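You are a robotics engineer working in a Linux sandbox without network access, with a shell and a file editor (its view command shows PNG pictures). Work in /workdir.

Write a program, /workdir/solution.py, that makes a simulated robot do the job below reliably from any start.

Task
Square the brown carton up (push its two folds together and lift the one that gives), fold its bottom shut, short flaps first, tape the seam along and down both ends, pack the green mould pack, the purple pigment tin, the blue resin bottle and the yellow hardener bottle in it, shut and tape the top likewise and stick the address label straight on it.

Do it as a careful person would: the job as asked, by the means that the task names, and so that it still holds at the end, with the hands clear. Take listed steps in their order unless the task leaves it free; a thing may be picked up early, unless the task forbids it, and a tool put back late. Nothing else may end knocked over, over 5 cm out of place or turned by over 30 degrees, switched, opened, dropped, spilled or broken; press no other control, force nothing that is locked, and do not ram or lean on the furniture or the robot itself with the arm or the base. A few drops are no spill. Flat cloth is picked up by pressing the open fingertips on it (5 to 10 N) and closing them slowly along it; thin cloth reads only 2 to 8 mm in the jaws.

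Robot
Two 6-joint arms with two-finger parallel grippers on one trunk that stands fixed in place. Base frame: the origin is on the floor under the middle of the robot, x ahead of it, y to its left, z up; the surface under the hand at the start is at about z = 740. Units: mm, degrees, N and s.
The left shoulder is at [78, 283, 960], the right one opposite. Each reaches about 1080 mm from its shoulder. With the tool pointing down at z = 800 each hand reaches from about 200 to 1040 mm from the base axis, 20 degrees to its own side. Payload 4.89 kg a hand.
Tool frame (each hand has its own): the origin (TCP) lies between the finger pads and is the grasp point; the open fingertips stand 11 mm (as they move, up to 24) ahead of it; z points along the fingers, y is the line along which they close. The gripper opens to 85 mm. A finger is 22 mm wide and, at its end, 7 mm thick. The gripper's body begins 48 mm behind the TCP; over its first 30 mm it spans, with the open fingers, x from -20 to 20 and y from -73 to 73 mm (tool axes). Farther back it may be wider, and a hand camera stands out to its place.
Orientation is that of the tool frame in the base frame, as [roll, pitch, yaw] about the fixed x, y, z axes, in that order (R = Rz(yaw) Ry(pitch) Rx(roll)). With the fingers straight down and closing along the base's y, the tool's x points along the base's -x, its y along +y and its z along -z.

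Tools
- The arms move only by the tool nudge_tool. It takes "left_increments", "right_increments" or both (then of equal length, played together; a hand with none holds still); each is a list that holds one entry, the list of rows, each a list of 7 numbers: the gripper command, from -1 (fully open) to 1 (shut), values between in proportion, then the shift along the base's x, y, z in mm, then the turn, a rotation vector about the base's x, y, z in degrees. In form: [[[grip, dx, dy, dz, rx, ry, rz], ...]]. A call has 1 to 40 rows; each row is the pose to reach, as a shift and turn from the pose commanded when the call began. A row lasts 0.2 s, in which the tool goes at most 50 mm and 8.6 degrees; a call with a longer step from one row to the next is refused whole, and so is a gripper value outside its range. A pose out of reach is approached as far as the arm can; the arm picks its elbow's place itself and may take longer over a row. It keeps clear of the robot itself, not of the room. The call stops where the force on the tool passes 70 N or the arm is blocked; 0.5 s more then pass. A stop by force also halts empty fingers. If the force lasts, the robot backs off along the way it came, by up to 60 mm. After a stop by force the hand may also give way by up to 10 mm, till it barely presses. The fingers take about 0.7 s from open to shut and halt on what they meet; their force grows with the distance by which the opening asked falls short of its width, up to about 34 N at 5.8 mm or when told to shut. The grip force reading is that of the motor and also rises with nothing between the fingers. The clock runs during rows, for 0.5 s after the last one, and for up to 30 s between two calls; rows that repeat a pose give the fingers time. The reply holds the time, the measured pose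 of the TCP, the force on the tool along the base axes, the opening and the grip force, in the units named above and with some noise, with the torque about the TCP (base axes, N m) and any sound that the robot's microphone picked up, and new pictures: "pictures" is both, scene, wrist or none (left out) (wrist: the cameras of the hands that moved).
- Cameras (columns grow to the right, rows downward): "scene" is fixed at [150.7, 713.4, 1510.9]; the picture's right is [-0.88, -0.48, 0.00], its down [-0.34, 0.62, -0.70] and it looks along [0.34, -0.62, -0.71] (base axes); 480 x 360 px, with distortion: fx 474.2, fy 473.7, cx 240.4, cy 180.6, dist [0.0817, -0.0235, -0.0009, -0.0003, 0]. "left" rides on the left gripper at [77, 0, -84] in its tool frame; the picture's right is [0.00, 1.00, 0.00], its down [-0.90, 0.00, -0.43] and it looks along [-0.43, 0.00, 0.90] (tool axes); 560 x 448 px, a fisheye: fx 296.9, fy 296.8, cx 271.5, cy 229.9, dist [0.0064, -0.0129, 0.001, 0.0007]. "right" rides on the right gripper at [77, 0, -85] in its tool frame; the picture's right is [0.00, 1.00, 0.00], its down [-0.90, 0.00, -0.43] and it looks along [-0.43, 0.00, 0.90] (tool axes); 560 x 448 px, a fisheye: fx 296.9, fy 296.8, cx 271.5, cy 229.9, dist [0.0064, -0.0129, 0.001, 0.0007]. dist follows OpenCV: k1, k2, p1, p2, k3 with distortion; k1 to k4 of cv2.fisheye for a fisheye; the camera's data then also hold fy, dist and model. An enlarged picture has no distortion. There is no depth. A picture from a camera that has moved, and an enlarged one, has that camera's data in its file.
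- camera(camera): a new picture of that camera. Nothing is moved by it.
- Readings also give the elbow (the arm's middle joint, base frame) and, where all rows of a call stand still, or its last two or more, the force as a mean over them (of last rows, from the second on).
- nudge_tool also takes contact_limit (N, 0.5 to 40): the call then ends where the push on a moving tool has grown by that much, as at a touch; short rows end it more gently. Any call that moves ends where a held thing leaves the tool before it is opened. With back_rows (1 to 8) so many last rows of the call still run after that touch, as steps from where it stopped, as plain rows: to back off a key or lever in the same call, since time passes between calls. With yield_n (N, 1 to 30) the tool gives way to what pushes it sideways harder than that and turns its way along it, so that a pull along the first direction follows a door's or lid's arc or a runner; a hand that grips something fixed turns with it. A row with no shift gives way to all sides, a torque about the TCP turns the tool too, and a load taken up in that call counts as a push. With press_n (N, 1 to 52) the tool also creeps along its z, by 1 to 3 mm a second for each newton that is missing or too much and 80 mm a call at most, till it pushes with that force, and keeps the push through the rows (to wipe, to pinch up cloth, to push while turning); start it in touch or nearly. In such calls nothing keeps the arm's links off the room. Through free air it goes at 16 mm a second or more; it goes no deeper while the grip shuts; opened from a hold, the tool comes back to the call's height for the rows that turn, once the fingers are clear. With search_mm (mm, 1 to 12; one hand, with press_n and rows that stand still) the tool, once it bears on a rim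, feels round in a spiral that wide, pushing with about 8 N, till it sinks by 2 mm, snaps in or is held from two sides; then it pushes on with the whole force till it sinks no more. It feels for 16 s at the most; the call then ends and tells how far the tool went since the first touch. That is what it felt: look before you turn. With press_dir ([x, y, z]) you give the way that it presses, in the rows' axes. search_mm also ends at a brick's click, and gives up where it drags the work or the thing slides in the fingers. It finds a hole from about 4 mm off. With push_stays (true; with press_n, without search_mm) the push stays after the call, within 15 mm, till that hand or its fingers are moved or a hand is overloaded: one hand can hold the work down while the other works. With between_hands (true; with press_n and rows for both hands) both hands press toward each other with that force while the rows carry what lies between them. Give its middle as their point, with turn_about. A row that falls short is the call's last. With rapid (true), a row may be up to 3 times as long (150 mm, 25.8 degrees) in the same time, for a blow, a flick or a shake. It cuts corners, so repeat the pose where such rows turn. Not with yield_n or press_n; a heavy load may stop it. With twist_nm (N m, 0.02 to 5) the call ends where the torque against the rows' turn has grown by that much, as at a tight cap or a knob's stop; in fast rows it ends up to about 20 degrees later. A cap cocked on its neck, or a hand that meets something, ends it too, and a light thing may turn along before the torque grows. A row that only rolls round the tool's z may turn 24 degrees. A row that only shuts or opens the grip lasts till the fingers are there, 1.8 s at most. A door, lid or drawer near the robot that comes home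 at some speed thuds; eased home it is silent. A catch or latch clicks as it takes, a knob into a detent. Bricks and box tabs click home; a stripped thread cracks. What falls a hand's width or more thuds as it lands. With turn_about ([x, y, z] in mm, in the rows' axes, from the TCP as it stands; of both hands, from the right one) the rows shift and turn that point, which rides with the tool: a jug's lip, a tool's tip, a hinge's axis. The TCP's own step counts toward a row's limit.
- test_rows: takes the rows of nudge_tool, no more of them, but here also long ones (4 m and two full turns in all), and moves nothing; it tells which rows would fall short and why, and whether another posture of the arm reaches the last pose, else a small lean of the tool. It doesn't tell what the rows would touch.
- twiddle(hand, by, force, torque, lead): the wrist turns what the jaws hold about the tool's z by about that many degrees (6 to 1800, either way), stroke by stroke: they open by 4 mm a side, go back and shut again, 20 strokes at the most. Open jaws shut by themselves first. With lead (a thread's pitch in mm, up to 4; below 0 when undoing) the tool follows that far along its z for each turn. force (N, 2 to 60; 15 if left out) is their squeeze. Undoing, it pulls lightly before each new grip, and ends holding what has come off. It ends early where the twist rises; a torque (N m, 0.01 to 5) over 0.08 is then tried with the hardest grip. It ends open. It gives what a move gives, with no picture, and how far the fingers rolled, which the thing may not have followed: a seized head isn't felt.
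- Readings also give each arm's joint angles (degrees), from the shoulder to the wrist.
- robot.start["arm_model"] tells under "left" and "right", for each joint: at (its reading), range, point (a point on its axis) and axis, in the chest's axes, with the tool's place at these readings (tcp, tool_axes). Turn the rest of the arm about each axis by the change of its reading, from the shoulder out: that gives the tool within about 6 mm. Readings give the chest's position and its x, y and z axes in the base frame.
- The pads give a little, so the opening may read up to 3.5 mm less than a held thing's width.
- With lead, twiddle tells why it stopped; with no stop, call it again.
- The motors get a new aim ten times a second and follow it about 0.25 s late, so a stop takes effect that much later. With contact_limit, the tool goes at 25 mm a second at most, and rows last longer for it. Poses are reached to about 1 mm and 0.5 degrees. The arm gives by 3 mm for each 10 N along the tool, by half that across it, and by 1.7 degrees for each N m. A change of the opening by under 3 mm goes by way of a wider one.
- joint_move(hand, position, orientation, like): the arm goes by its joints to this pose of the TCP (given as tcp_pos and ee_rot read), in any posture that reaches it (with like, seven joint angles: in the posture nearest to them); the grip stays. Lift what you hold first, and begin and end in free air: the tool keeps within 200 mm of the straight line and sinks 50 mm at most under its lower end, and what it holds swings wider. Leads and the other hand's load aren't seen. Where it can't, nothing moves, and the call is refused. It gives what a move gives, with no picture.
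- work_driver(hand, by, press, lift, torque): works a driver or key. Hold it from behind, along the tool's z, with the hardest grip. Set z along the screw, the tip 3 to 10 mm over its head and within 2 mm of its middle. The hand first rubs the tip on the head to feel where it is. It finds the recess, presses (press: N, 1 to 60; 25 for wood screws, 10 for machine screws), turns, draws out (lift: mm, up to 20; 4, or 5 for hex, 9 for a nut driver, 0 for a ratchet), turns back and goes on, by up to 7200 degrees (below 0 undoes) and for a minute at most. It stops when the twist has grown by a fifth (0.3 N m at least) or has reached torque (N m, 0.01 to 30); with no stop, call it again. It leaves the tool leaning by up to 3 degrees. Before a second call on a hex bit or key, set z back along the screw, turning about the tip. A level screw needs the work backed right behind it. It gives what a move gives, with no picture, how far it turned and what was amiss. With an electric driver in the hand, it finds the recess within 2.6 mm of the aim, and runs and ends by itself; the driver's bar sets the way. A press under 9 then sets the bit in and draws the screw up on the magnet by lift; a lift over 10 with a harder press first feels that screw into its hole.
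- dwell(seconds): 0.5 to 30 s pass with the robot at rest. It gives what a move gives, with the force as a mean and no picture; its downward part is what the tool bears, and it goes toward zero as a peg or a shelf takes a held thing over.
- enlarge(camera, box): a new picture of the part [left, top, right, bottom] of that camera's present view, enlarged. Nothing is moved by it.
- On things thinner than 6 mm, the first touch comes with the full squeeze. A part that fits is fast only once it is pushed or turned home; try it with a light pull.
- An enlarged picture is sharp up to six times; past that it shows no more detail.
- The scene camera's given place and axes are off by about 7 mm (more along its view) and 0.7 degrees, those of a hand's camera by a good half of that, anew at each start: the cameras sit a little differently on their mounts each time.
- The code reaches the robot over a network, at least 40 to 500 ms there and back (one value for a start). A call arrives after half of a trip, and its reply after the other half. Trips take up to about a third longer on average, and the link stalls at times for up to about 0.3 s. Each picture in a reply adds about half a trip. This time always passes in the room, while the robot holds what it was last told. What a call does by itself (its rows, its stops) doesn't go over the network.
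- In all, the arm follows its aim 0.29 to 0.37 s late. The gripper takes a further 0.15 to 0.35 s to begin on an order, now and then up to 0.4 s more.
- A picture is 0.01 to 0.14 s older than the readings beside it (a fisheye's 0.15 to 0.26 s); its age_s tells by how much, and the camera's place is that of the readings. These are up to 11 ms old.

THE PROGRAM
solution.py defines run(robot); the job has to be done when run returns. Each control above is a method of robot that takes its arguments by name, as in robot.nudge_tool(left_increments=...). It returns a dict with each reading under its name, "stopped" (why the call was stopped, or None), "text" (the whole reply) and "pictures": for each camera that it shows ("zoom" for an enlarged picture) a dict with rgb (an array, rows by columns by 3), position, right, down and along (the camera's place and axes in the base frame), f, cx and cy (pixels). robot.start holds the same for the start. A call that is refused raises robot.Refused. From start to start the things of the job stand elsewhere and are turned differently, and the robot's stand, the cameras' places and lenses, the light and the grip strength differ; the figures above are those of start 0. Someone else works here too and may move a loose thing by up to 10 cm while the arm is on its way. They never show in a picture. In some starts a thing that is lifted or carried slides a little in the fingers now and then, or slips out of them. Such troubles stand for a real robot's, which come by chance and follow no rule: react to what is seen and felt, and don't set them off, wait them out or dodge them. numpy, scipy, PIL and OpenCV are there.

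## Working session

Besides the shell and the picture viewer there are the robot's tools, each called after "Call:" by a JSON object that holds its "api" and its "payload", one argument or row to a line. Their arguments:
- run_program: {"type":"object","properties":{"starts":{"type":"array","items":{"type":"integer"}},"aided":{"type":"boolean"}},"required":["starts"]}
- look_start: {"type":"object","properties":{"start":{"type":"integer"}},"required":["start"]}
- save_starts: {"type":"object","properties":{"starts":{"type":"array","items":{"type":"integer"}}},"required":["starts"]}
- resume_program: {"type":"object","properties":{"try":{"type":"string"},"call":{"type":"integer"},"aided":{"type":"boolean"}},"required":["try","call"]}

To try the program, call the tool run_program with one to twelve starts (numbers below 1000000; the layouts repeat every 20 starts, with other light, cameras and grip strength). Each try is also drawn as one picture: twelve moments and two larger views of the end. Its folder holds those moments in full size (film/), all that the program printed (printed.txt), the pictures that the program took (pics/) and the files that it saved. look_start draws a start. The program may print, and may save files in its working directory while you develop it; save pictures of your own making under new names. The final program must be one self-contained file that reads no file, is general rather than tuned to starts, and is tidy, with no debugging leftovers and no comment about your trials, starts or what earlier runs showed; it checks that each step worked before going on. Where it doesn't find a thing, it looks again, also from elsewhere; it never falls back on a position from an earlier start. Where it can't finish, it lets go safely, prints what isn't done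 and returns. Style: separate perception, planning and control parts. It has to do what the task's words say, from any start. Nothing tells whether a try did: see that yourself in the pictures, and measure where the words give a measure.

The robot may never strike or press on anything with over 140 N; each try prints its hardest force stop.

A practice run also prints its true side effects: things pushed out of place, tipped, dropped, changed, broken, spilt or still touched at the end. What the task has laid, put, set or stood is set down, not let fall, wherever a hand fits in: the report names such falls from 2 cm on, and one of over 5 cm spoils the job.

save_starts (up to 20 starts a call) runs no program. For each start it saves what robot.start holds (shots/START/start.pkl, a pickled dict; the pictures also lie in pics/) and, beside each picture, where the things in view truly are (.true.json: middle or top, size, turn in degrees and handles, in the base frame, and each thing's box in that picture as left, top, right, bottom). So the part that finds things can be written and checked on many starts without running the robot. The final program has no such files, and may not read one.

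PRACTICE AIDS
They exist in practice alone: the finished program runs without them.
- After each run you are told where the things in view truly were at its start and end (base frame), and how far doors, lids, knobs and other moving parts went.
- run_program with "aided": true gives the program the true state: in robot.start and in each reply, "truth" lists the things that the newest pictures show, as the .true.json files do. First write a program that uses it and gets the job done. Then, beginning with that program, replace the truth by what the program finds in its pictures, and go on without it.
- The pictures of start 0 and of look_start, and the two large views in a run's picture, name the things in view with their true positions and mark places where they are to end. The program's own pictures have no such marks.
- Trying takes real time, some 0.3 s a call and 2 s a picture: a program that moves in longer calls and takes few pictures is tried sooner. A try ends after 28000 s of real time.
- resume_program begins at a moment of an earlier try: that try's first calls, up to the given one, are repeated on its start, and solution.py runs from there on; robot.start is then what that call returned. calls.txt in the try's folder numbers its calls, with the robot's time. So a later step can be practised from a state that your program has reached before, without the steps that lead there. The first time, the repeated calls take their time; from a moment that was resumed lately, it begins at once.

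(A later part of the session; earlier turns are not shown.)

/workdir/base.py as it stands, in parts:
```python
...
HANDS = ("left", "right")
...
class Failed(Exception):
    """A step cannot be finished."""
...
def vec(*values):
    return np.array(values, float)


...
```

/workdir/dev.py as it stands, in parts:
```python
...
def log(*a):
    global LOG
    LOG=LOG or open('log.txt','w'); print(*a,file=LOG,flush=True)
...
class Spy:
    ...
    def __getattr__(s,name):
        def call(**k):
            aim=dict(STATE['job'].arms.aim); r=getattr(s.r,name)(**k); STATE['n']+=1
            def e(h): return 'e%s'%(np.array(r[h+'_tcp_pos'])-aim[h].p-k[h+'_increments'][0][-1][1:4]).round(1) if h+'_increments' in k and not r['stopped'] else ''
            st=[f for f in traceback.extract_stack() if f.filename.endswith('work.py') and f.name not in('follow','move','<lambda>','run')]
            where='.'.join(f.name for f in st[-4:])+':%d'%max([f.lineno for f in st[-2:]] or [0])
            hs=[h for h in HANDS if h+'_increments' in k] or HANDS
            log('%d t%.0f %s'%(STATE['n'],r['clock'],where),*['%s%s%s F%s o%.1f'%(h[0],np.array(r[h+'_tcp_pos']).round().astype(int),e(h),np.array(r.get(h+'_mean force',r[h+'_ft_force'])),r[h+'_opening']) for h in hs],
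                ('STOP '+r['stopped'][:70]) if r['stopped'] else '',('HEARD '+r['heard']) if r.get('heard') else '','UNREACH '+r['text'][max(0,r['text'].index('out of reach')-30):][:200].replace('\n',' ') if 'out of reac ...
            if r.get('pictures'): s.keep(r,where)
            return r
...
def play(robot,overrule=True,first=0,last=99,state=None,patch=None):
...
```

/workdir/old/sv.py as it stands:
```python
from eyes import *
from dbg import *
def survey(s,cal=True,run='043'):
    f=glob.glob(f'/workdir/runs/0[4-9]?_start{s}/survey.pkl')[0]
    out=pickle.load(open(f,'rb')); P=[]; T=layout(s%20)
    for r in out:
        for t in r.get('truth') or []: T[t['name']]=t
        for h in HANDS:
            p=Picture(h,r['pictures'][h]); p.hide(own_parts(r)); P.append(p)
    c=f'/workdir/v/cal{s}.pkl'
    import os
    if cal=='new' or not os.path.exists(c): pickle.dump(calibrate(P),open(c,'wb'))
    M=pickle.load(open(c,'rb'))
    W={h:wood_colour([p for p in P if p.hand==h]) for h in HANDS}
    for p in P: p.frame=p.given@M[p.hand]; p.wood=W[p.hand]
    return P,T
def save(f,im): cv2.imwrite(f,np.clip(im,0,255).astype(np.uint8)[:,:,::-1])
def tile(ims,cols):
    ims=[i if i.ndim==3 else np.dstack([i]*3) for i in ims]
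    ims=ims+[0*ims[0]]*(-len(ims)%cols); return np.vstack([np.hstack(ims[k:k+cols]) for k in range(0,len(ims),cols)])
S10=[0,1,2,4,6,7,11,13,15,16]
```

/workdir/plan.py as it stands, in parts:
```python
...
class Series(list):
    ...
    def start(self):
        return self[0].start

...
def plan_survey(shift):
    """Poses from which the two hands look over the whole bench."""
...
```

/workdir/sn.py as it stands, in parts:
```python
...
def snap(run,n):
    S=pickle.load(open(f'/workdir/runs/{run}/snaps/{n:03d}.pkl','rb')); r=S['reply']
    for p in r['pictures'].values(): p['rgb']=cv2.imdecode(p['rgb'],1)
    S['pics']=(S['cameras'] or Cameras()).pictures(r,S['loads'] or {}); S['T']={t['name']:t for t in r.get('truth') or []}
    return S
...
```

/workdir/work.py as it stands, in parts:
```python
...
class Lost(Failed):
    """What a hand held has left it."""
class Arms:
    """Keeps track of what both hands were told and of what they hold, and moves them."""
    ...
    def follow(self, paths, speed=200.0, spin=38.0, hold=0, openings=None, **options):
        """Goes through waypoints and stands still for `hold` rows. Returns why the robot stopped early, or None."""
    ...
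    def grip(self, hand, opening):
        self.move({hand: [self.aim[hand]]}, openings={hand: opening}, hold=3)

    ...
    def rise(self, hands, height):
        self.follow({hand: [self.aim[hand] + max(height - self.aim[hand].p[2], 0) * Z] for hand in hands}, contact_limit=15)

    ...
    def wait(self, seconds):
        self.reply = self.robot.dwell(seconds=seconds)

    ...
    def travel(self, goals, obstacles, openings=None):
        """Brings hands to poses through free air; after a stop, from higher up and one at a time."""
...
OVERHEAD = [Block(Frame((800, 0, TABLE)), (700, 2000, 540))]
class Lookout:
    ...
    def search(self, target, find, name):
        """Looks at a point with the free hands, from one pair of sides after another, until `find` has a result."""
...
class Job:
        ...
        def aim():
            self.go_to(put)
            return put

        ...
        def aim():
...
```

```bash
cd /workdir && sed -n 1,330p plan.py
```

```text
from base import *

# ================================================================ planning: room for the arms

ROOMY, TIGHT = 20.0, 6.0
SLACK = 5.0  # by how much the balls and blocks overstate the true shapes
RESTS = {hand: [Frame((x, y * SIDE[hand], z), DOWN) for x, y, z in ((480, 330, 1100), (450, 480, 1100), (420, 620, 1100), (520, 260, 1250),
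                                                                    (330, 760, 1100), (150, 860, 1100))] for hand in HANDS}
RESTING = {hand: [Sweep(hand, [pose], 85) for pose in RESTS[hand][::-1]] for hand in HANDS}


def densify(paths, step, angle):
    """Waypoints of one or both hands, filled in evenly and in step."""
    dense = {hand: [path[0]] for hand, path in paths.items()}
    for k in range(1, len(next(iter(paths.values())))):
        count = max(max(d / step, a / angle) for d, a in (path[k - 1].apart(path[k]) for path in paths.values()))
        count = max(1, int(np.ceil(count - 1e-6)))
        for hand, path in paths.items():
            dense[hand] += [path[k - 1].toward(path[k], i / count) for i in range(1, count)] + [path[k]]
    return dense


class Motion:
    """Waypoints of one or both hands in named stages, with the jaws' openings and what the hands carry."""

    def __init__(self, openings, loads=None, **stages):
        self.openings, self.loads, self.stages = openings, loads or {}, stages
        self.paths = {hand: [pose for stage in stages.values() for pose in stage[hand]] for hand in openings}
        self.start = {hand: path[0] for hand, path in self.paths.items()}
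        self.freight = np.zeros((0, 4))

    def __getitem__(self, stage):
        return self.stages[stage]

    def sweeps(self):
        dense = densify(self.paths, 40, 15)
        return {hand: Sweep(hand, path, self.openings[hand], self.loads.get(hand)) for hand, path in dense.items()}

    def ease(self):
        """The room that the robot leaves itself. An idle arm is taken to be as far out of the way as it can."""
        sweeps, hand = self.sweeps.values(), next(iter(self.sweeps))
        if any(sweep.jumps for sweep in sweeps):
            return -1000.0
        others = [self.sweeps[OTHER[hand]]] if len(sweeps) == 2 else RESTING[OTHER[hand]]
        return 2 * min(*(sweep.ease().min() for sweep in sweeps), best_of(others, lambda other: arm_gap(self.sweeps[hand], other), 23)[1])

    @property
    def balls(self):
        return np.vstack([sweep.links(2).reshape(-1, 4) for sweep in self.sweeps.values()] + [self.freight])

    def room(self, obstacles):
        return balls_to(self.balls, obstacles, min(self.ease, 45)) if self.ease > -SLACK else self.ease


def roomiest(motions, obstacles, enough=ROOMY):
    motion, room = best_of(motions, lambda motion: motion.room(obstacles), enough)
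    motion.margin = room
    return motion


class Series(list):
    """Motions that follow one another."""

    @property
    def margin(self):
        return min(motion.margin for motion in self)

    @property
    def balls(self):
        return np.vstack([motion.balls for motion in self])

    @property
    def start(self):
        return self[0].start

    @property
    def openings(self):
        return self[0].openings


def sparing(planner):
    """A plan that keeps clear of the goods if there is room for one, else one that takes no notice of them.

    A planner's arguments name the things that it may disregard."""
    plan = planner()
    return plan if plan.margin >= 12 else max(plan, planner(*GOODS), key=lambda option: option.margin)


def thin_out(paths, step=47.0, angle=8.3):
    """Resamples paths evenly, leaving out their start."""
    count = len(next(iter(paths.values())))
    lengths = [max(max(d / step, a / angle) for d, a in (path[k].apart(path[k + 1]) for path in paths.values())) for k in range(count - 1)]
    marks = np.concatenate([[0], np.cumsum(np.maximum(lengths, 1e-6))])
    places = np.interp(np.linspace(0, marks[-1], int(marks[-1]) + 2), marks, np.arange(count)).clip(0, count - 1 - 1e-9)[1:]
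    return {hand: [path[int(s)].toward(path[int(s) + 1], s % 1) for s in places] for hand, path in paths.items()}


def joint_line(hand, start, end):
    """Poses along a straight line in joint space."""
    q0, q1 = (joints_for(hand, pose.p, pose.R) for pose in (start, end))
    p, R, _ = arm_at(hand, q0 + (q1 - q0) * np.linspace(0, 1, 13)[1:-1, None])
    return [start, *map(Frame, p, R), end]


def straight_line(hand, start, end):
    return [start.toward(end, part) for part in np.linspace(0, 1, 13)]


def plan_travel(starts, goals, openings, loads, obstacles):
    """A way through free air; a hand without a goal stands still. Returns None if there is none."""
    def motion(paths):
        count = len(next(iter(paths.values())))
        return Motion(openings, loads, way={hand: paths.get(hand, [starts[hand]] * count) for hand in HANDS})

    first, last = (motion({hand: [poses[hand]] for hand in goals}) for poses in (starts, goals))
    if last.ease <= 0:
        return None
    wanted = min(32.0, first.room(obstacles), last.room(obstacles)) - 2
    rises = ((0, 0), (60, 60), (0, 120), (120, 0), (140, 140), (0, 240), (240, 0), (240, 240))
    ways = (motion({hand: [starts[hand], *line(hand, starts[hand] + rise * Z, goal + fall * Z), goal] for hand, goal in goals.items()})
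            for rise, fall in rises for line in (straight_line, joint_line))
    way = roomiest(ways, obstacles, wanted)
    return thin_out({hand: way.paths[hand] for hand in goals}) if way.margin >= min(wanted, 10.0) else None


def plan_trip(starts, goals, openings, loads, obstacles, together):
    """Ways that bring hands to their goals: both at once, or else in turn, or else by way of poses at the sides."""
    trips = [[goals]] * together + [[{hand: goals[hand]} for hand in order] for order in itertools.permutations(goals) if len(goals) > 1 or not together]
    for sides in zip(*(RESTS[hand][2:] for hand in HANDS)):
        wide = dict(zip(HANDS, sides))
        trips += [[{hand: wide[hand]}, {OTHER[hand]: goals[OTHER[hand]]}, {hand: goals.get(hand, wide[hand])}] for hand in HANDS if OTHER[hand] in goals]
        trips += [[wide, goals]] + [[{hand: wide[hand]}, {OTHER[hand]: wide[OTHER[hand]]}, goals] for hand in HANDS]
    for trip in trips:
        ways, poses = [], dict(starts)
        for leg in trip:
            ways.append(plan_travel(poses, leg, openings, loads, obstacles))
            poses.update(leg)
            if ways[-1] is None:
                break
        else:
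            return ways
    raise Failed("there is no free way for the hands")


def plan_rest(hand, present, busy, obstacles):
    """A pose in which a hand is out of the way of the other's motions; its present one if that will do."""
    def room(pose):
        sweep = Sweep(hand, [pose], 85)
        return min(sweep.gaps(obstacles)[0] + 50, ball_gap(sweep.links(2), busy.balls[None])[0], 2 * arm_gap(sweep, busy.sweeps[OTHER[hand]]))

    return best_of([present, *RESTS[hand]], room, 90)[0]


def viewpoint(eye, target, facing, above=8):
    """Tool pose that puts the hand's camera at `eye`, with the target a little above the picture's middle.

    `facing` is the heading from the camera toward the fingers."""
    along, ahead = unit(target - eye), level(facing)
    right = unit(np.cross(ahead + Z * dot(ahead, along), along))
    return Frame(eye, np.column_stack([right, np.cross(along, right), along]) @ rx(-above)) @ EYE.inverse()


def plan_survey(shift):
    """Poses from which the two hands look over the whole bench."""
    stations = (((330, 270, 1230), (520, 200), 0), ((560, 420, 1220), (600, 130), -70), ((680, 300, 1230), (560, 180), -130),
                ((620, 400, 1180), (620, 250), -20), ((470, 50, 1160), (470, 50), -20), ((420, 330, 1160), (760, 220), 10))

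    def pose(hand, eye, target, facing):
        mirror = vec(1, SIDE[hand], 1)
        return viewpoint((eye + shift) * mirror, vec(*target, TABLE) * mirror, facing * SIDE[hand])

    return [{"left": pose("left", *stations[i]), "right": pose("right", *stations[j])} for i, j in enumerate((0, 1, 2, 4, 3, 5))]


def plan_look(hand, target, bearing, obstacles, reaches=(230, 170, 110), rise=290):
    """A pose from which a hand looks down on a point, from about a bearing."""
    def pose(bearing, reach, twist):
        return viewpoint(target + reach * level(bearing) + rise * Z, target, bearing + 180 + twist)

    return roomiest((Motion({hand: 85}, view={hand: [pose(bearing + off, reach, twist)]})
                     for reach in reaches for off in (0, 12, -12, 25, -25) for twist in (0, 30, -30)), obstacles, 40)


def plan_end_looks(carton, obstacles):
    """Looks of the left hand at the carton's far end and of the right hand at its near end."""
    return [plan_look(hand, carton.wall(wall) @ (25 * Z), carton.wall(wall).yaw + 20, obstacles, (140, 115, 90), 200) for hand, wall in zip(HANDS, (0, 2))]


def joined(looks):
    """The looks for which there is room, as one if the hands can take them at the same time."""
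    looks = [look for look in looks if look.margin > TIGHT]
    if len(looks) < 2:
        return looks
    both = Motion(dict.fromkeys(HANDS, 85), view={hand: path for look in looks for hand, path in look.paths.items()})
    return [both] if both.ease > TIGHT else looks


# ================================================================ planning: making up the carton


SLIDE = 125.0  # how far the carton slides toward the lifting hand as it opens


def squaring(flat, holder, lifter, height):
    """One hand backs the fold that stays down, the other squeezes the rising fold and lifts it past upright."""
    def hold(y, z, tilt=8):
        return flat @ fingertip(vec(0, STAYING_FOLD + y, z + 0.6), rz(90) @ leaning(tilt), 40, -1)

    def lift(y, z):
        return flat @ fingertip(vec(0, RISING_FOLD + y, z + 0.6 + height * np.interp(z, (20, 60), (1, 0))), rz(90) @ leaning(-8), 40, 1)

    def arc(angle, radius, lead=0):
        return lift(130 - SLIDE * (1 - cos(min(angle, 90))) - radius * cos(angle) + lead, 4 + radius * sin(angle))

    def backing(angle, squeeze):
        tilt = np.interp(angle, (55, 107), (8, 42))
        z = 0.6 + 22 * sin(tilt) + np.interp(angle, (60, 100), (0, 4))
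        wall = (z - 4) / np.tan(np.radians(angle)) if angle > 65 else 0
        return hold(1 - SLIDE * (1 - cos(min(angle, 90))) - squeeze + np.interp(angle, (60, 90), (0, 2)) - wall, z, tilt)

    def rising(steps):
        return {holder: [backing(*step) for step in steps],
                lifter: [arc(angle, np.interp(angle, (30, 70, 90, 107), (134, 132, 130, 129)), squeeze) for angle, squeeze in steps]}

    last, out = backing(107, 0), flat.R[:, 1]
    aside = Frame(last.p + 130 * out + 220 * Z, hold(0, 0, 25).R)
    motion = Motion({holder: 40, lifter: 40},
                    down={holder: [hold(9, 100), hold(9, 14)], lifter: [lift(-9, 100), lift(-9, 14)]},
                    squeeze={holder: [hold(y, 3.6) for y in (9, 1, -11)], lifter: [lift(y, 8) for y in (-9, -1, 11)]},
                    open=rising([(8, 11), (14, 10), (20, 7), (30, 3)]),
                    rise=rising([(40, 1)] + [(angle, 0) for angle in (50, 60, 70, 80, 90, 99, 107)]),
                    hand_over={holder: [last, last + 7 * out + 14 * Z, last + 30 * out + 70 * Z, aside], lifter: [arc(110, 128, 1)] * 4},
                    over={holder: [aside] * 3, lifter: [arc(116, 129, 4), arc(123, 130, 8), arc(129, 131, 10)]},
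                    press={holder: [aside], lifter: [arc(142, 131, 10)]},
                    back={holder: [aside] * 6, lifter: [arc(125, 131, 8), arc(115, 132, 6), arc(105, 133, 4), arc(95, 135, 2), arc(88, 150), arc(88, 190)]})
    motion.holder, motion.lifter, motion.freight = holder, lifter, squared(flat).hull().balls(4) + (0, 0, 0, -4)
    return motion


def plan_squaring(flat, obstacles, height=0.0):
    """`height` raises the place at which the lifting fingers meet their fold."""
    return roomiest((squaring(flat, hand, OTHER[hand], height) for hand in HANDS), obstacles)


def squared(flat):
    """The carton as it lies after squaring, described from its bottom."""
    return Carton(flat @ Frame((0, 78 - SLIDE, HALF[LONG] + BOARD), ry(-90) @ rz(90)))


def plan_drag(flat, goal, obstacles):
    """The open fingertips of one hand press on the flat carton and slide it."""
    places = [flat.toward(goal, part) for part in (0.25, 0.5, 0.75, 1)]

    def dragging(hand, yaw):
        grip = fingertip(vec(0, 0, 9), rz(yaw) @ DOWN, 85)
        motion = Motion({hand: 85}, down={hand: [flat @ grip + 110 * Z, flat @ grip + 12 * Z]},
                        slide={hand: [place @ grip for place in places]}, up={hand: [goal @ grip + 110 * Z]})
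        motion.hand, motion.freight = hand, np.vstack([flat_block(place).balls(2) for place in places[1:]])
        return motion

    return roomiest((dragging(hand, yaw) for hand in HANDS for yaw in (0, 90, -90)), obstacles)


def plan_flat_place(bench, enough=8):
    """The flat carton's place if it can be squared and taken up there, or else the nearest such place to which it can slide."""
    obstacles, rim = bench.obstacles("carton", *GOODS), flat_block(Frame()).balls(2)
    least_gap = min(balls_to(carried(bench.flat, rim), obstacles) - 1, 10)

    def room(goal):
        if min(balls_to(carried(bench.flat.toward(goal, part), rim), obstacles) for part in (0.3, 0.6, 1)) < least_gap:
            return -np.inf
        margin = plan_squaring(goal, obstacles).margin
        if margin < TIGHT or not bench.supports(goal @ patch((-60, 60), (-150, 150), 0)):
            return min(margin, 0)
        return min(margin, plan_carry(squared(goal), squared(goal), obstacles).margin)

    if room(bench.flat) >= enough:
        return bench.flat
    moves = itertools.product(range(-90, 91, 15), range(-90, 91, 15), (0, -12, 12, -24, 24))
    moves = sorted(moves, key=lambda move: np.hypot(*move[:2]) + 3 * abs(move[2]))
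    return best_of((moved(bench.flat, move) for move in moves[:400]), room, 18)[0]


class Carry:
    """Both hands squeeze a pair of walls, the left one `wall`, and carry the carton to a new pose."""

    def __init__(self, start, goal, wall, pitch, tilt):
        self.start, self.goal, self.grip = start, goal, Frame(start.frame.p, rz(start.wall(wall).yaw - 90))
        self.end = goal.frame @ start.frame.inverse() @ self.grip
        self.yaw = wrap(heading(self.end.R[:, 1]) - heading(self.grip.R[:, 1]))
        self.roll = rotvec(self.grip.R.T @ rz(-self.yaw) @ self.end.R)[1]
        self.sides = {hand: Frame(R=ry(pitch - self.roll / 2) @ rz(90 * SIDE[hand])) for hand in HANDS}
        self.touch = fingertip(X * (HALF[wall % 2] + BOARD), leaning(tilt), 60, -1)

    @property
    def squares(self):
        """Whether the fingertips lie across the carton's folds, so that the squeeze keeps it square."""
        return abs(dot((self.grip @ self.sides["left"]).R[:, 1], self.start.frame.R[:, 2])) < cos(17)

    def hands(self, *steps):
        """The hands' poses for poses of the carton, each with the gap to its walls."""
        return {hand: [pose @ side @ (self.touch + gap * X) for pose, gap in steps] for hand, side in self.sides.items()}

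    def motion(self, height):
        grip, end, hands = self.grip, self.end, self.hands
        hull = self.start.hull()
        hull = Block(grip.inverse() @ hull.frame, 2 * hull.half)
        corners, balls = hull.corners(), hull.balls(6)

        def aloft(part):
            R = rz(self.yaw * part) @ grip.R @ ry(self.roll * part)
            return Frame((*(grip.p + (end.p - grip.p) * part)[:2], max(height, TABLE + 14 - (corners @ R[2]).min())), R)

        flight = [aloft(part) for part in np.linspace(0, 1, 10)] + [end + 6 * Z]
        motion = Motion({hand: 60 for hand in HANDS}, near=hands((grip + 90 * Z, 35), (grip, 16)), squeeze=hands((grip, -3.5)),
                        carry=hands(*((pose, -3.5) for pose in flight)), off=hands((end, 16)), away=hands((end + 110 * Z, 40)))
        motion.freight, motion.goal = np.vstack([carried(pose, balls) for pose in flight[::2]]), self.goal
        return motion


def room_at_ends(carries, obstacles):
    """For each of some carries, the room that the hands have where they take hold and where they let go."""
    ends = [carry.hands((carry.grip, 16), (carry.end, 16)) for carry in carries]
    sweeps = [Sweep(hand, [pose for end in ends for pose in end[hand]], 60) for hand in HANDS]
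    return np.min([np.minimum(2 * sweep.ease(), sweep.gaps(obstacles, ROOMY + 5)) for sweep in sweeps], 0).reshape(-1, 2).min(1)


def plan_carry(start, goal, obstacles):
```

```bash
cd /workdir && grep -n "^def \|^class \|^# ====\|^# ----" plan.py | sed -n 30,200p | cut -c1-140; awk '/^def gun_pose/,/^def plan_peeling/' plan.py
```

```text
394:def plan_turning_over(carton, spot, obstacles):
404:def flap_push(carton, wall, angle, reach, tilt, opening, gap=0):
413:def folding(carton, left):
434:def plan_folding(carton, kind, obstacles):
438:def splaying(carton):
450:# ================================================================ planning: taping
455:def gun_pose(carton, x, z, tilt):
461:def tape_route(first, last):
480:def holding(carton, x, pitch, yaw):
486:def plan_taping(carton, grip, obstacles):
513:def pivoting(gun, grip, angles):
519:def plan_gun_pick(gun, obstacles):
537:# ================================================================ planning: goods and label
548:def goods_grip(item, tilt):
553:def picking(item, foot, hand, tilt, slope, shift=0):
566:def plan_pick(item, foot, grips, obstacles, hands=HANDS):
576:def plan_packing_pick(item, foot, obstacles):
580:def plan_parking_pick(item, foot, obstacles, hands=HANDS):
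586:def plan_put(item, bench, hand, yaws=(0, 180)):
611:def plan_parking(item, pick, bench, spot, busy):
637:def pinching(slope, roll):
642:def plan_peeling(label, obstacles):
664:def label_place(carton, side):
668:def dab(place, x, z, pitch, yaw):
672:def plan_labelling(carton, roll, obstacles, seat=Frame()):
693:def plan_smoothing(carton, side, obstacles):
703:# ================================================================ planning: the work spot
706:def bottom_up(spot, upper=OPEN):
710:def upright(spot, upper=OPEN):
714:def closing_steps(bench, carton):
723:def steps_before_packing(bench, bottom_spot, top_spot):
729:def steps_at_top_spot(bench, spot):
735:def plan_spot(bench, steps_at, wish):
764:def plan_spots(bench):
770:def plan_making_up(bench, flat, spot):
def gun_pose(carton, x, z, tilt):
    """The gun with its roller on the seam's line, ready to roll toward -x."""
    R = rz(-90) @ ry(90) @ rz(tilt)
    return carton.frame @ Frame(vec(x, 0, z) - R @ ROLLER, R)


def tape_route(first, last):
    """Stations of the roller: x, z, the gun's tilt, the slope of the surface's normal from upright, the force.

    The gun's tilt goes from `first` at the far end to `last` at the near end."""
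    wall, top = END + ROLLER_RADIUS, TOP + ROLLER_RADIUS

    def along(xs):
        return [(x, top, np.interp(x, (-80, -40, 0, 40, 88), (last, 42, 25, 10, first)), 0, np.interp(x, (-80, -20), (5.5, 9))) for x in xs]

    return dict(near=[(wall + 30, 60, first, 90, 0), (wall + 15, -2, first, 90, 0)],
                up=[(wall, z, first, 90, 4.5) for z in (-2, 10, 22, 34)],
                corner=[(wall, TOP - 6, first, 90, 4.5)] + [(END + 12 * sin(a), TOP + 12 * cos(a), first, a, 4) for a in (90, 60, 30, 0)],
                held=along((88, 72, 56, 40)), free=along((24, 8, -8, -24, -42, -60, -78)), edge=along((-92,)),
                hop=[(x, z, last, 0, 0) for x, z in ((-104, top), (-112, 58), (-116, 46), (-116, 33))],
                down=[(-wall, z, last, -90, 5) for z in (33, 24, 15, 6, -3)],
                cut=[(-wall, -3, tilt, -90, 3.5) for tilt in CUT_TILTS],
                off=[(-wall - 30, -3, 45, -90, 0), (-wall - 40, 70, 45, -90, 0)])


def holding(carton, x, pitch, yaw):
    """The left hand's poses, with its openings, as it comes down on both long flaps and shuts them."""
    return [(carton.frame @ fingertip(vec(x, 0, z), ry(pitch) @ rz(yaw) @ DOWN, opening), opening)
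            for z, opening in ((135, 85), (85, 85), (78, 70), (68, 56), (58, 44), (49, 44))]


def plan_taping(carton, grip, obstacles):
    """The gun's motion, and the left hand's holds at the near and at the far end while it rolls."""
    loads = {"right": carried(grip.inverse(), GUN_BALLS)}

    def gun(route, *stages):
        return [gun_pose(carton, *station[:3]) @ grip for stage in stages for station in route[stage][::2] + route[stage][-1:]]

    def with_hold(path, x, pitch, yaw):
        hold = holding(carton, x, pitch, yaw)
        motion = Motion({"left": 70, "right": 22}, loads, roll={"left": [hold[0][0]] + [hold[-1][0]] * len(path), "right": path[:1] + path})
        motion.hold = hold
        return motion

    def best_hold(path, x, pitches):
        return roomiest((with_hold(path, x, pitch, yaw) for yaw in (0, 180) for pitch in pitches), obstacles)

    def ending(tilt):
        route = tape_route(FAR_TILT, tilt)
        motion = best_hold(gun(route, "off", "cut", "down", "hop", "edge"), 60, (0, 10, -10))
        motion.route = route
        return motion

    last = best_of(map(ending, NEAR_TILTS), lambda motion: motion.margin, 15)[0]
    return Series([best_hold(gun(last.route, "near", "up", "corner", "held"), -55, (-10, -20, 0)),
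                   roomiest([Motion({"right": 22}, loads, roll={"right": gun(last.route, "free")})], obstacles), last])


def pivoting(gun, grip, angles):
    """Tool poses that keep the grip's orientation while the gun pivots in the jaws with its head on the table."""
    tip = vec(141, -18, -GUN_HEIGHT)
    return [Frame(gun @ (tip + ry(angle) @ (HANDLE - tip)), grip.R) for angle in angles]


def plan_gun_pick(gun, obstacles):
    """The right hand takes the handle with its camera toward the head; the jaws may turn the gun a little."""
    def picking(tilt, skew):
        grip = gun @ Frame(HANDLE, rz(skew) @ leaning(-tilt))
        turned = gun @ Frame(HANDLE, rz(skew)) - gun.R @ rz(skew) @ HANDLE
        inward, pivot = unit((COLUMN["right"] - grip.p) * (1, 1, 0)), pivoting(turned, grip, np.linspace(0, 32 - tilt, 3)[1:])
        motion = Motion({"right": 60}, down={"right": [grip + 130 * Z + 15 * inward, grip + 45 * Z, grip]},
                        pivot={"right": [*pivot, pivot[-1] + 55 * Z]}, up={"right": [grip + 190 * Z + 40 * inward]})
        motion.hand, motion.tilt, motion.grip, motion.gun = "right", tilt, grip, turned
        motion.freight = np.vstack([carried(turned + rise * Z, GUN_BALLS) for rise in (0, 40)]) if skew else motion.freight
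        return motion

    straight = roomiest((picking(tilt, 0) for tilt in (15, 22, 28, 8)), obstacles)
    if straight.ease >= TIGHT and straight.margin > 3:
        return straight
    return roomiest((picking(tilt, skew) for skew in (0, -7, 7, -14, 14, -20, 20) for tilt in (15, 22, 28)), obstacles, 12)


# ================================================================ planning: goods and label


# Grips of the goods: the fingers' tilt from the item's axis, the slope from upright along which they come near,
# and their shift along the item as a share of its height.
STANDING_GRIPS = ((3, 0), (20, 20), (-20, 20), (35, 35), (-35, 35), (40, 75), (-40, 75))
RAISING_GRIPS = ((50, 15), (-40, 15))
LYING_GRIPS = [(side * tilt, slope, shift) for shift in (0, -0.36, 0.2) for side in (1, -1)
               for tilt, slope in ((90, 0), (70, 0), (110, 0), (130, 40), (145, 65), (35, 65))]


def goods_grip(item, tilt):
    deeper = item.width * np.interp(abs(tilt), (35, 40, 90), (0, 0.125, 0.25))
    return fingertip(Z * (item.height - item.depth + 3), rz(90) @ leaning(-tilt), item.width) @ Frame(deeper * Z)


def picking(item, foot, hand, tilt, slope, shift=0):
    """The way to an item that is to be taken or set down."""
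    grip = goods_grip(item, tilt) + shift * item.height * Z
    pose = foot @ grip
    out = unit(-pose.R[:, 2] * (1, 1, 0))
    near = 45 * (out * sin(slope) + Z * cos(slope))
    far = near + (85 + 50 * (foot.p[2] > TABLE + 1)) * (out * sin(slope / 2) + Z * cos(slope / 2))
    motion = Motion({hand: item.width + 16}, down={hand: [pose + far, pose + near, pose]})
    motion.hand, motion.grip, motion.foot, motion.tilt, motion.manner = hand, grip, foot, tilt, (hand, tilt, slope, shift)
    motion.freight = np.vstack([item.balls(foot + rise) for rise in (near / 2, near, (near + far) / 2)])
    return motion


def plan_pick(item, foot, grips, obstacles, hands=HANDS):
    def twist(option):
        pose = foot.turned(option[1]) @ goods_grip(item, 0)
        return abs(joints_for(option[0], pose.p, pose.R)[5]) + 400 * (option[0] == "left")

    options = sorted(itertools.product(hands, range(0, 360, 15 if stands(foot) and not item.square else 90)), key=twist)
    return roomiest((picking(item, foot.turned(yaw), hand, *grip) for grip in grips for hand, yaw in options
                     if stands(foot) or foot.turned(yaw).R[2, 1] * np.sign(grip[0]) < -0.9), obstacles)


def plan_packing_pick(item, foot, obstacles):
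    return plan_pick(item, foot, [(item.tilt, item.tilt - 3)], obstacles)


def plan_parking_pick(item, foot, obstacles, hands=HANDS):
    """Any grip of a standing item; of a lying one, if there is room, a grip in which it can be stood up."""
    pick = plan_pick(item, foot, STANDING_GRIPS if stands(foot) else RAISING_GRIPS, obstacles, hands)
    return pick if stands(foot) or pick.margin > 3 else plan_pick(item, foot, LYING_GRIPS, obstacles, hands)


def plan_put(item, bench, hand, yaws=(0, 180)):
    """The way of a held item to the free place in the carton that is nearest to its own."""
    carton, obstacles = bench.carton, bench.obstacles()
    packed = [other.block(foot) for other, foot in bench.goods.items() if other is not item and bench.inside(other)]
    swept = np.sqrt(FLAP ** 2 - (HINGE[SHORT] - FLOOR - item.height) ** 2) if not item.lean else 5
    limit = vec(HALF[SHORT] - swept, HALF[LONG] - 0.5) - item.width / 2

    def putting(x, y, yaw):
        lean = np.sign(x) * item.lean * (abs(x) > 30)
        edge = -np.sign(lean) * item.width / 2 * X
        feet = [carton.frame @ Frame(vec(x * part, y * part, FLOOR + z) + edge, ry(-lean)) @ Frame(-edge, rz(yaw))
                for z, part in ((185, 0.6), (88, 0.85), (0, 1))]
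        motion = Motion({hand: item.width + 10}, down={hand: [foot @ goods_grip(item, item.tilt) for foot in feet]})
        motion.hand, motion.yaw, motion.foot = hand, yaw, carton.frame @ Frame((x, y, FLOOR - 1), rz(yaw))
        return motion

    def room(motion):
        free = balls_to(item.balls(motion.foot), packed)
        return min(free, motion.room(obstacles) + 2) if free > 0 else free - 10

    steps = (0, -3, 3, -6, 6, *range(-132, 133, 12))
    places = sorted({tuple(np.clip(vec(x, y) + item.place, -limit, limit)) for x in steps for y in steps}, key=lambda place: norm(vec(*place) - item.place))
    return best_of((putting(*place, yaw) for place in places for yaw in yaws), room, 4, 40)[0]


def plan_parking(item, pick, bench, spot, busy):
    """The way down to a free place for an item, clear of some motions and good for taking it from there."""
    obstacles, low = bench.obstacles(item), busy.balls
    carton = upright(spot, SPLAYED)
    later, low = bench.obstacles(item, "carton") + [carton.hull()], low[low[:, 2] - low[:, 3] < TABLE + 140]
    here = (*item.middle(pick.foot)[:2], pick.foot.yaw)
    start = on_table(*here) if abs(pick.tilt) < 60 else item.lying(*here).turned(180 * (pick.tilt < 0))

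    def room(place):
        block = item.block(place)
        if not bench.supports(block.corners()):
            return -np.inf
        free = min(0.5 * balls_to(low, [block]), balls_to(item.balls(place), obstacles + later[-1:]) - 15)
        if free > 3:
            free = min(free, picking(item, place, *pick.manner).room(obstacles))
        if free > 3 and stands(place):
            return min(free, picking(item, place, pick.hand, item.tilt, 0).room(later))
        return min(free, plan_pick(item, place, RAISING_GRIPS, obstacles).margin) if free > 3 else free

    moves = itertools.product(range(-400, 401, 20), range(-400, 401, 20), (0, 90, -90, 180))
    moves = sorted(moves, key=lambda move: np.hypot(*move[:2]) + abs(move[2]))
    place, margin = best_of((moved(start, move) for move in moves), room, 18, 4000)
    require(margin > 3, f"there is no room to move the {item} aside")
    return picking(item, place, *pick.manner)


def pinching(slope, roll):
    """Fingers along +x and sloping down, closing across a sheet."""
    return ry(slope - 90) @ rz(roll) @ DOWN


def plan_peeling(label, obstacles):
```

```bash
cd /workdir
cat > t3.py <<'E'
from sn import *
for n in (97,98,102,104,105):
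    try: S=snap('054_start57',n); print(n,S['where'],S['T'].get('red tape gun'))
    except Exception as e: pass
E
python3 t3.py; grep -n "=====" runs/054_start*/log.txt | grep "tape its" | cut -c1-100; cat sv.py; sed -n 330,392p plan.py; sed -n 735,776p plan.py
```

```text
102 aim_gun.gun_grip.snap.settle:197 {'name': 'red tape gun', 'centre': [487.0, 282.0, 945.0], 'size': [307.0, 125.0, 58.0], 'yaw': -3.0, 'tilt': 21, 'foot_top_z': [863.0, 1027.0], 'handles': [[399.0, 269.0, 978.0]]}
104 approach.in_place.snap.settle:197 {'name': 'red tape gun', 'centre': [665.0, 35.0, 1050.0], 'size': [307.0, 125.0, 58.0], 'yaw': 179.0, 'tilt': 90, 'foot_top_z': [892.0, 1209.0], 'handles': [[656.0, 35.0, 1145.0]]}
105 aim_gun.gun_grip.snap.settle:197 {'name': 'red tape gun', 'centre': [665.0, 35.0, 1050.0], 'size': [307.0, 125.0, 58.0], 'yaw': 179.0, 'tilt': 90, 'foot_top_z': [892.0, 1209.0], 'handles': [[656.0, 35.0, 1145.0]]}
runs/054_start57/log.txt:148:===== 4 tape its bottom after call 91
runs/054_start57/log.txt:466:===== 12 tape its top after call 268
runs/054_start58/log.txt:201:===== 4 tape its bottom after call 122
runs/054_start58/log.txt:517:===== 12 tape its top after call 296
runs/054_start59/log.txt:155:===== 4 tape its bottom after call 96
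runs/054_start59/log.txt:494:===== 12 tape its top after call 281
runs/054_start60/log.txt:192:===== 4 tape its bottom after call 119
runs/054_start60/log.txt:528:===== 12 tape its top after call 305
runs/054_start71/log.txt:177:===== 4 tape its bottom after call 110
runs/054_start71/log.txt:618:===== 12 tape its top after call 357
runs/054_start72/log.txt:176:===== 4 tape its bottom after call 107
runs/054_start72/log.txt:497:===== 12 tape its top after call 285
from eyes import *
from tb import layout,true_bench,glob,pickle,time
def save(f,im): cv2.imwrite(f,np.clip(im,0,255).astype(np.uint8)[:,:,::-1])
def tile(ims,cols):
    ims=[i if i.ndim==3 else np.dstack([i]*3) for i in ims]
    ims=ims+[0*ims[0]]*(-len(ims)%cols); return np.vstack([np.hstack(ims[k:k+cols]) for k in range(0,len(ims),cols)])
S10=[0,1,2,4,6,7,11,13,15,16]
def plan_carry(start, goal, obstacles):
    """The best carry by a pair of walls that are upright at both its ends."""
    walls = [k for k in range(0, 4, 2 if start.gapes else 1)
             if max(abs(carton.wall(k).R[2, 0]) for carton in (start, goal)) < 0.5 and start.wall(k).R[1, 0] > -0.5]
    walls.sort(key=lambda k: -start.wall(k).R[1, 0] - goal.wall(k).R[1, 0])
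    carries = [Carry(start, goal, wall, pitch, tilt) for tilt in (25, 35) for wall in walls for pitch in (10, 0, 20, -8, -15, -22, 30)]
    carries = [carry for carry in carries if carry.squares]
    best = None
    for room, carry in sorted(zip(room_at_ends(carries, obstacles), carries), key=lambda option: -option[0]):
        if best and (best.margin >= min(room - 1, ROOMY) or room < 0):
            break
        motion = roomiest(map(carry.motion, (0, 900, 955) if room > 0 else (0,)), obstacles, min(room - 1, ROOMY))
        best = motion if best is None or motion.margin > best.margin else best
    return best


def plan_shift(bench, room_there):
    """The nearest place to which the carton can be carried and at which `room_there` gives a good margin, or None."""
    start, obstacles = bench.carton, bench.obstacles("carton")

    def room(goal):
        if not bench.supports(goal.frame @ patch((-90, 90), (-60, 60))) or balls_to(goal.hull().balls(), obstacles) < 5:
            return -np.inf
        bench.put_carton(goal)
        margin = room_there()
        bench.put_carton(start)
        return min(margin, plan_carry(start, goal, obstacles).margin) if margin > 0 else margin

    moves = sorted(itertools.product(range(-120, 121, 20), range(-120, 121, 20), (0,)), key=lambda move: np.hypot(*move[:2]))
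    goal, margin = best_of((start.changed(frame=moved(start.frame, move)) for move in moves[1:]), room, 14, 60)
    return goal if margin > 2 else None


def plan_carries(start, routes, obstacles):
    """The carries along the best of several series of places."""
    def carries(route):
        series = Series()
        for before, after in zip([start, *route], route):
            series.append(plan_carry(before, after, obstacles))
            if series.margin < 0:
                break
        return series

    return best_of(map(carries, routes), lambda series: series.margin, 15)[0]


def plan_standing_up(tube, spot, obstacles):
    """The carries by which the squared carton comes to stand bottom up at the work spot."""
    def standing(place, yaw):
        return Carton(on_table(*place[:2], yaw)).set_down()

    def lying(place, yaw):
        return tube.changed(frame=Frame((*place[:2], tube.frame.p[2]), rz(yaw - tube.frame.yaw) @ tube.frame.R))

    side, here = np.sign(sin(tube.frame.yaw)), tube.frame.p
    ends = [standing(spot.p, spot.yaw + half) for half in (0, 180)]
    middles = [(place, side * 90 + yaw) for place in (spot.p, (spot.p + here) / 2, here) for yaw in (0, -20, 20)]
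    routes = [[end] for end in ends if abs(wrap(end.frame.yaw - tube.frame.yaw)) < 35]
    routes += [[standing(*middle), end] for middle in middles for end in ends if abs(wrap(middle[1] - tube.frame.yaw)) < 60]
    routes += [[standing(place, yaw), standing(place, yaw + 0.6 * wrap(end.frame.yaw - yaw)), end] for place, yaw in middles[::3] for end in ends]
    routes += [[lying(*middle), standing(*middle), end] for middle in middles[:3] for end in ends]
    return plan_carries(tube, routes, obstacles)

def plan_spot(bench, steps_at, wish):
    """A place on the table near a wished one that has room for some steps, and few goods in the way."""
    order, best = list(range(len(steps_at(wish)))), 0

    def room(spot):
        nonlocal best
        steps, margin = steps_at(spot), np.inf
        for k in list(order):
            margin = min(margin, steps[k](*GOODS).margin)
            if margin <= best + 0.5:
                order.insert(0, order.pop(order.index(k)))
                return -np.inf
        best = margin
        return margin

    def cost(spot):
        zone = Block(spot @ Frame(10 * X), (290, 290, 100), 40)
        crowd = sum(zone.distance(foot.p) < item.width / 2 for item, foot in bench.goods.items())
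        return norm(spot.p - wish.p) + 2.5 * abs(spot.yaw - wish.yaw) + 60 * crowd

    obstacles, outline = bench.obstacles("carton", *GOODS), Block(Frame((0, 0, 50)), (220, 170, 100)).balls(5)
    spots = [on_table(x, y, yaw) for x in range(390, 700, 25) for y in range(-95, 230, 25) for yaw in range(-45, 46, 15)]
    spots = (spot for spot in sorted(spots, key=cost)
             if bench.supports(spot @ patch((-100, 100), (-70, 70))) and balls_to(carried(spot, outline), obstacles) > 0)
    spot, margin = best_of(itertools.islice(spots, 400), room, 14, 200)
    require(margin > 2, "there is no room on the table to work on the carton")
    return spot


def plan_spots(bench):
    """Where the carton's bottom is shut, and where it is packed and its top is shut."""
    top_spot = plan_spot(bench, lambda spot: steps_at_top_spot(bench, spot), on_table(515, 30))
    return plan_spot(bench, lambda spot: steps_before_packing(bench, spot, top_spot), top_spot), top_spot


def plan_making_up(bench, flat, spot):
    """The motions that bring the flat carton to its place, square it and stand it on the work spot."""
    planners = [lambda *without: plan_squaring(flat, bench.obstacles("carton", *without)),
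                lambda *without: plan_standing_up(squared(flat), spot, bench.obstacles("carton", *without))]
    if flat is not bench.flat:
        planners.append(lambda *without: plan_drag(bench.flat, flat, bench.obstacles("carton", *without)))
    return Series(map(sparing, planners))
```

```bash
cd /workdir && cat >> dev.py <<'E'
def start_number(): return int(re.search(r'start(\d+)',os.getcwd())[1]) if re.search(r'start(\d+)',os.getcwd()) else 0
def inject(job,parts,thing='gun'):
    """opens the jaws at given shares of the trips on which the gun is carried to or from the carton (None: no drop on that trip)"""
    parts=list(parts); follow=Arms.follow
    def f(s,paths,speed=200.,spin=38.,**k):
        names=[x.name for x in traceback.extract_stack()]
        if parts and speed==240 and 'right' in s.loads and 'right' in paths and thing in job.bench.taken and len(paths['right'])>8 and ('aim_gun' in names or 'return_gun' in names) and 'fetch_gun' not in names:
            part=parts.pop(0)
            if part is not None:
                n=max(2,int(len(paths['right'])*part)); follow(s,{h:p[:n] for h,p in paths.items()},speed,spin,**k)
                del s.loads['right']; s.grip('right',50); log('   INJECTED DROP at',part,s.aim['right'].p); raise Lost('injected')
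        return follow(s,paths,speed,spin,**k)
    Arms.follow=f
E
sed -i "s/%s%s%s F%s o%.1f'%(h\[0\]/%s%s%s F%s o%.1f'%(h[0]/" dev.py
cat > solution.py <<'E'
import sys; sys.path.insert(0,'/workdir')
import dev
from dev import *
def patch(job):
    inject(job,{104:[],109:[],120:[.3],122:[.55],125:[.8],127:[1.0]}[start_number()])
    def collect():
        a=job.arms; a.wait(2); a.rise(HANDS,1130)
        for st in plan_survey(vec(0,0,0)):
            a.travel(st,OVERHEAD); job.lookout.snap(HANDS)
        raise Failed('collected')
    job.find_dropped_gun=collect
def run(robot): dev.play(robot,overrule=False,last=5,patch=patch)
E
```

```text
(no output)
```

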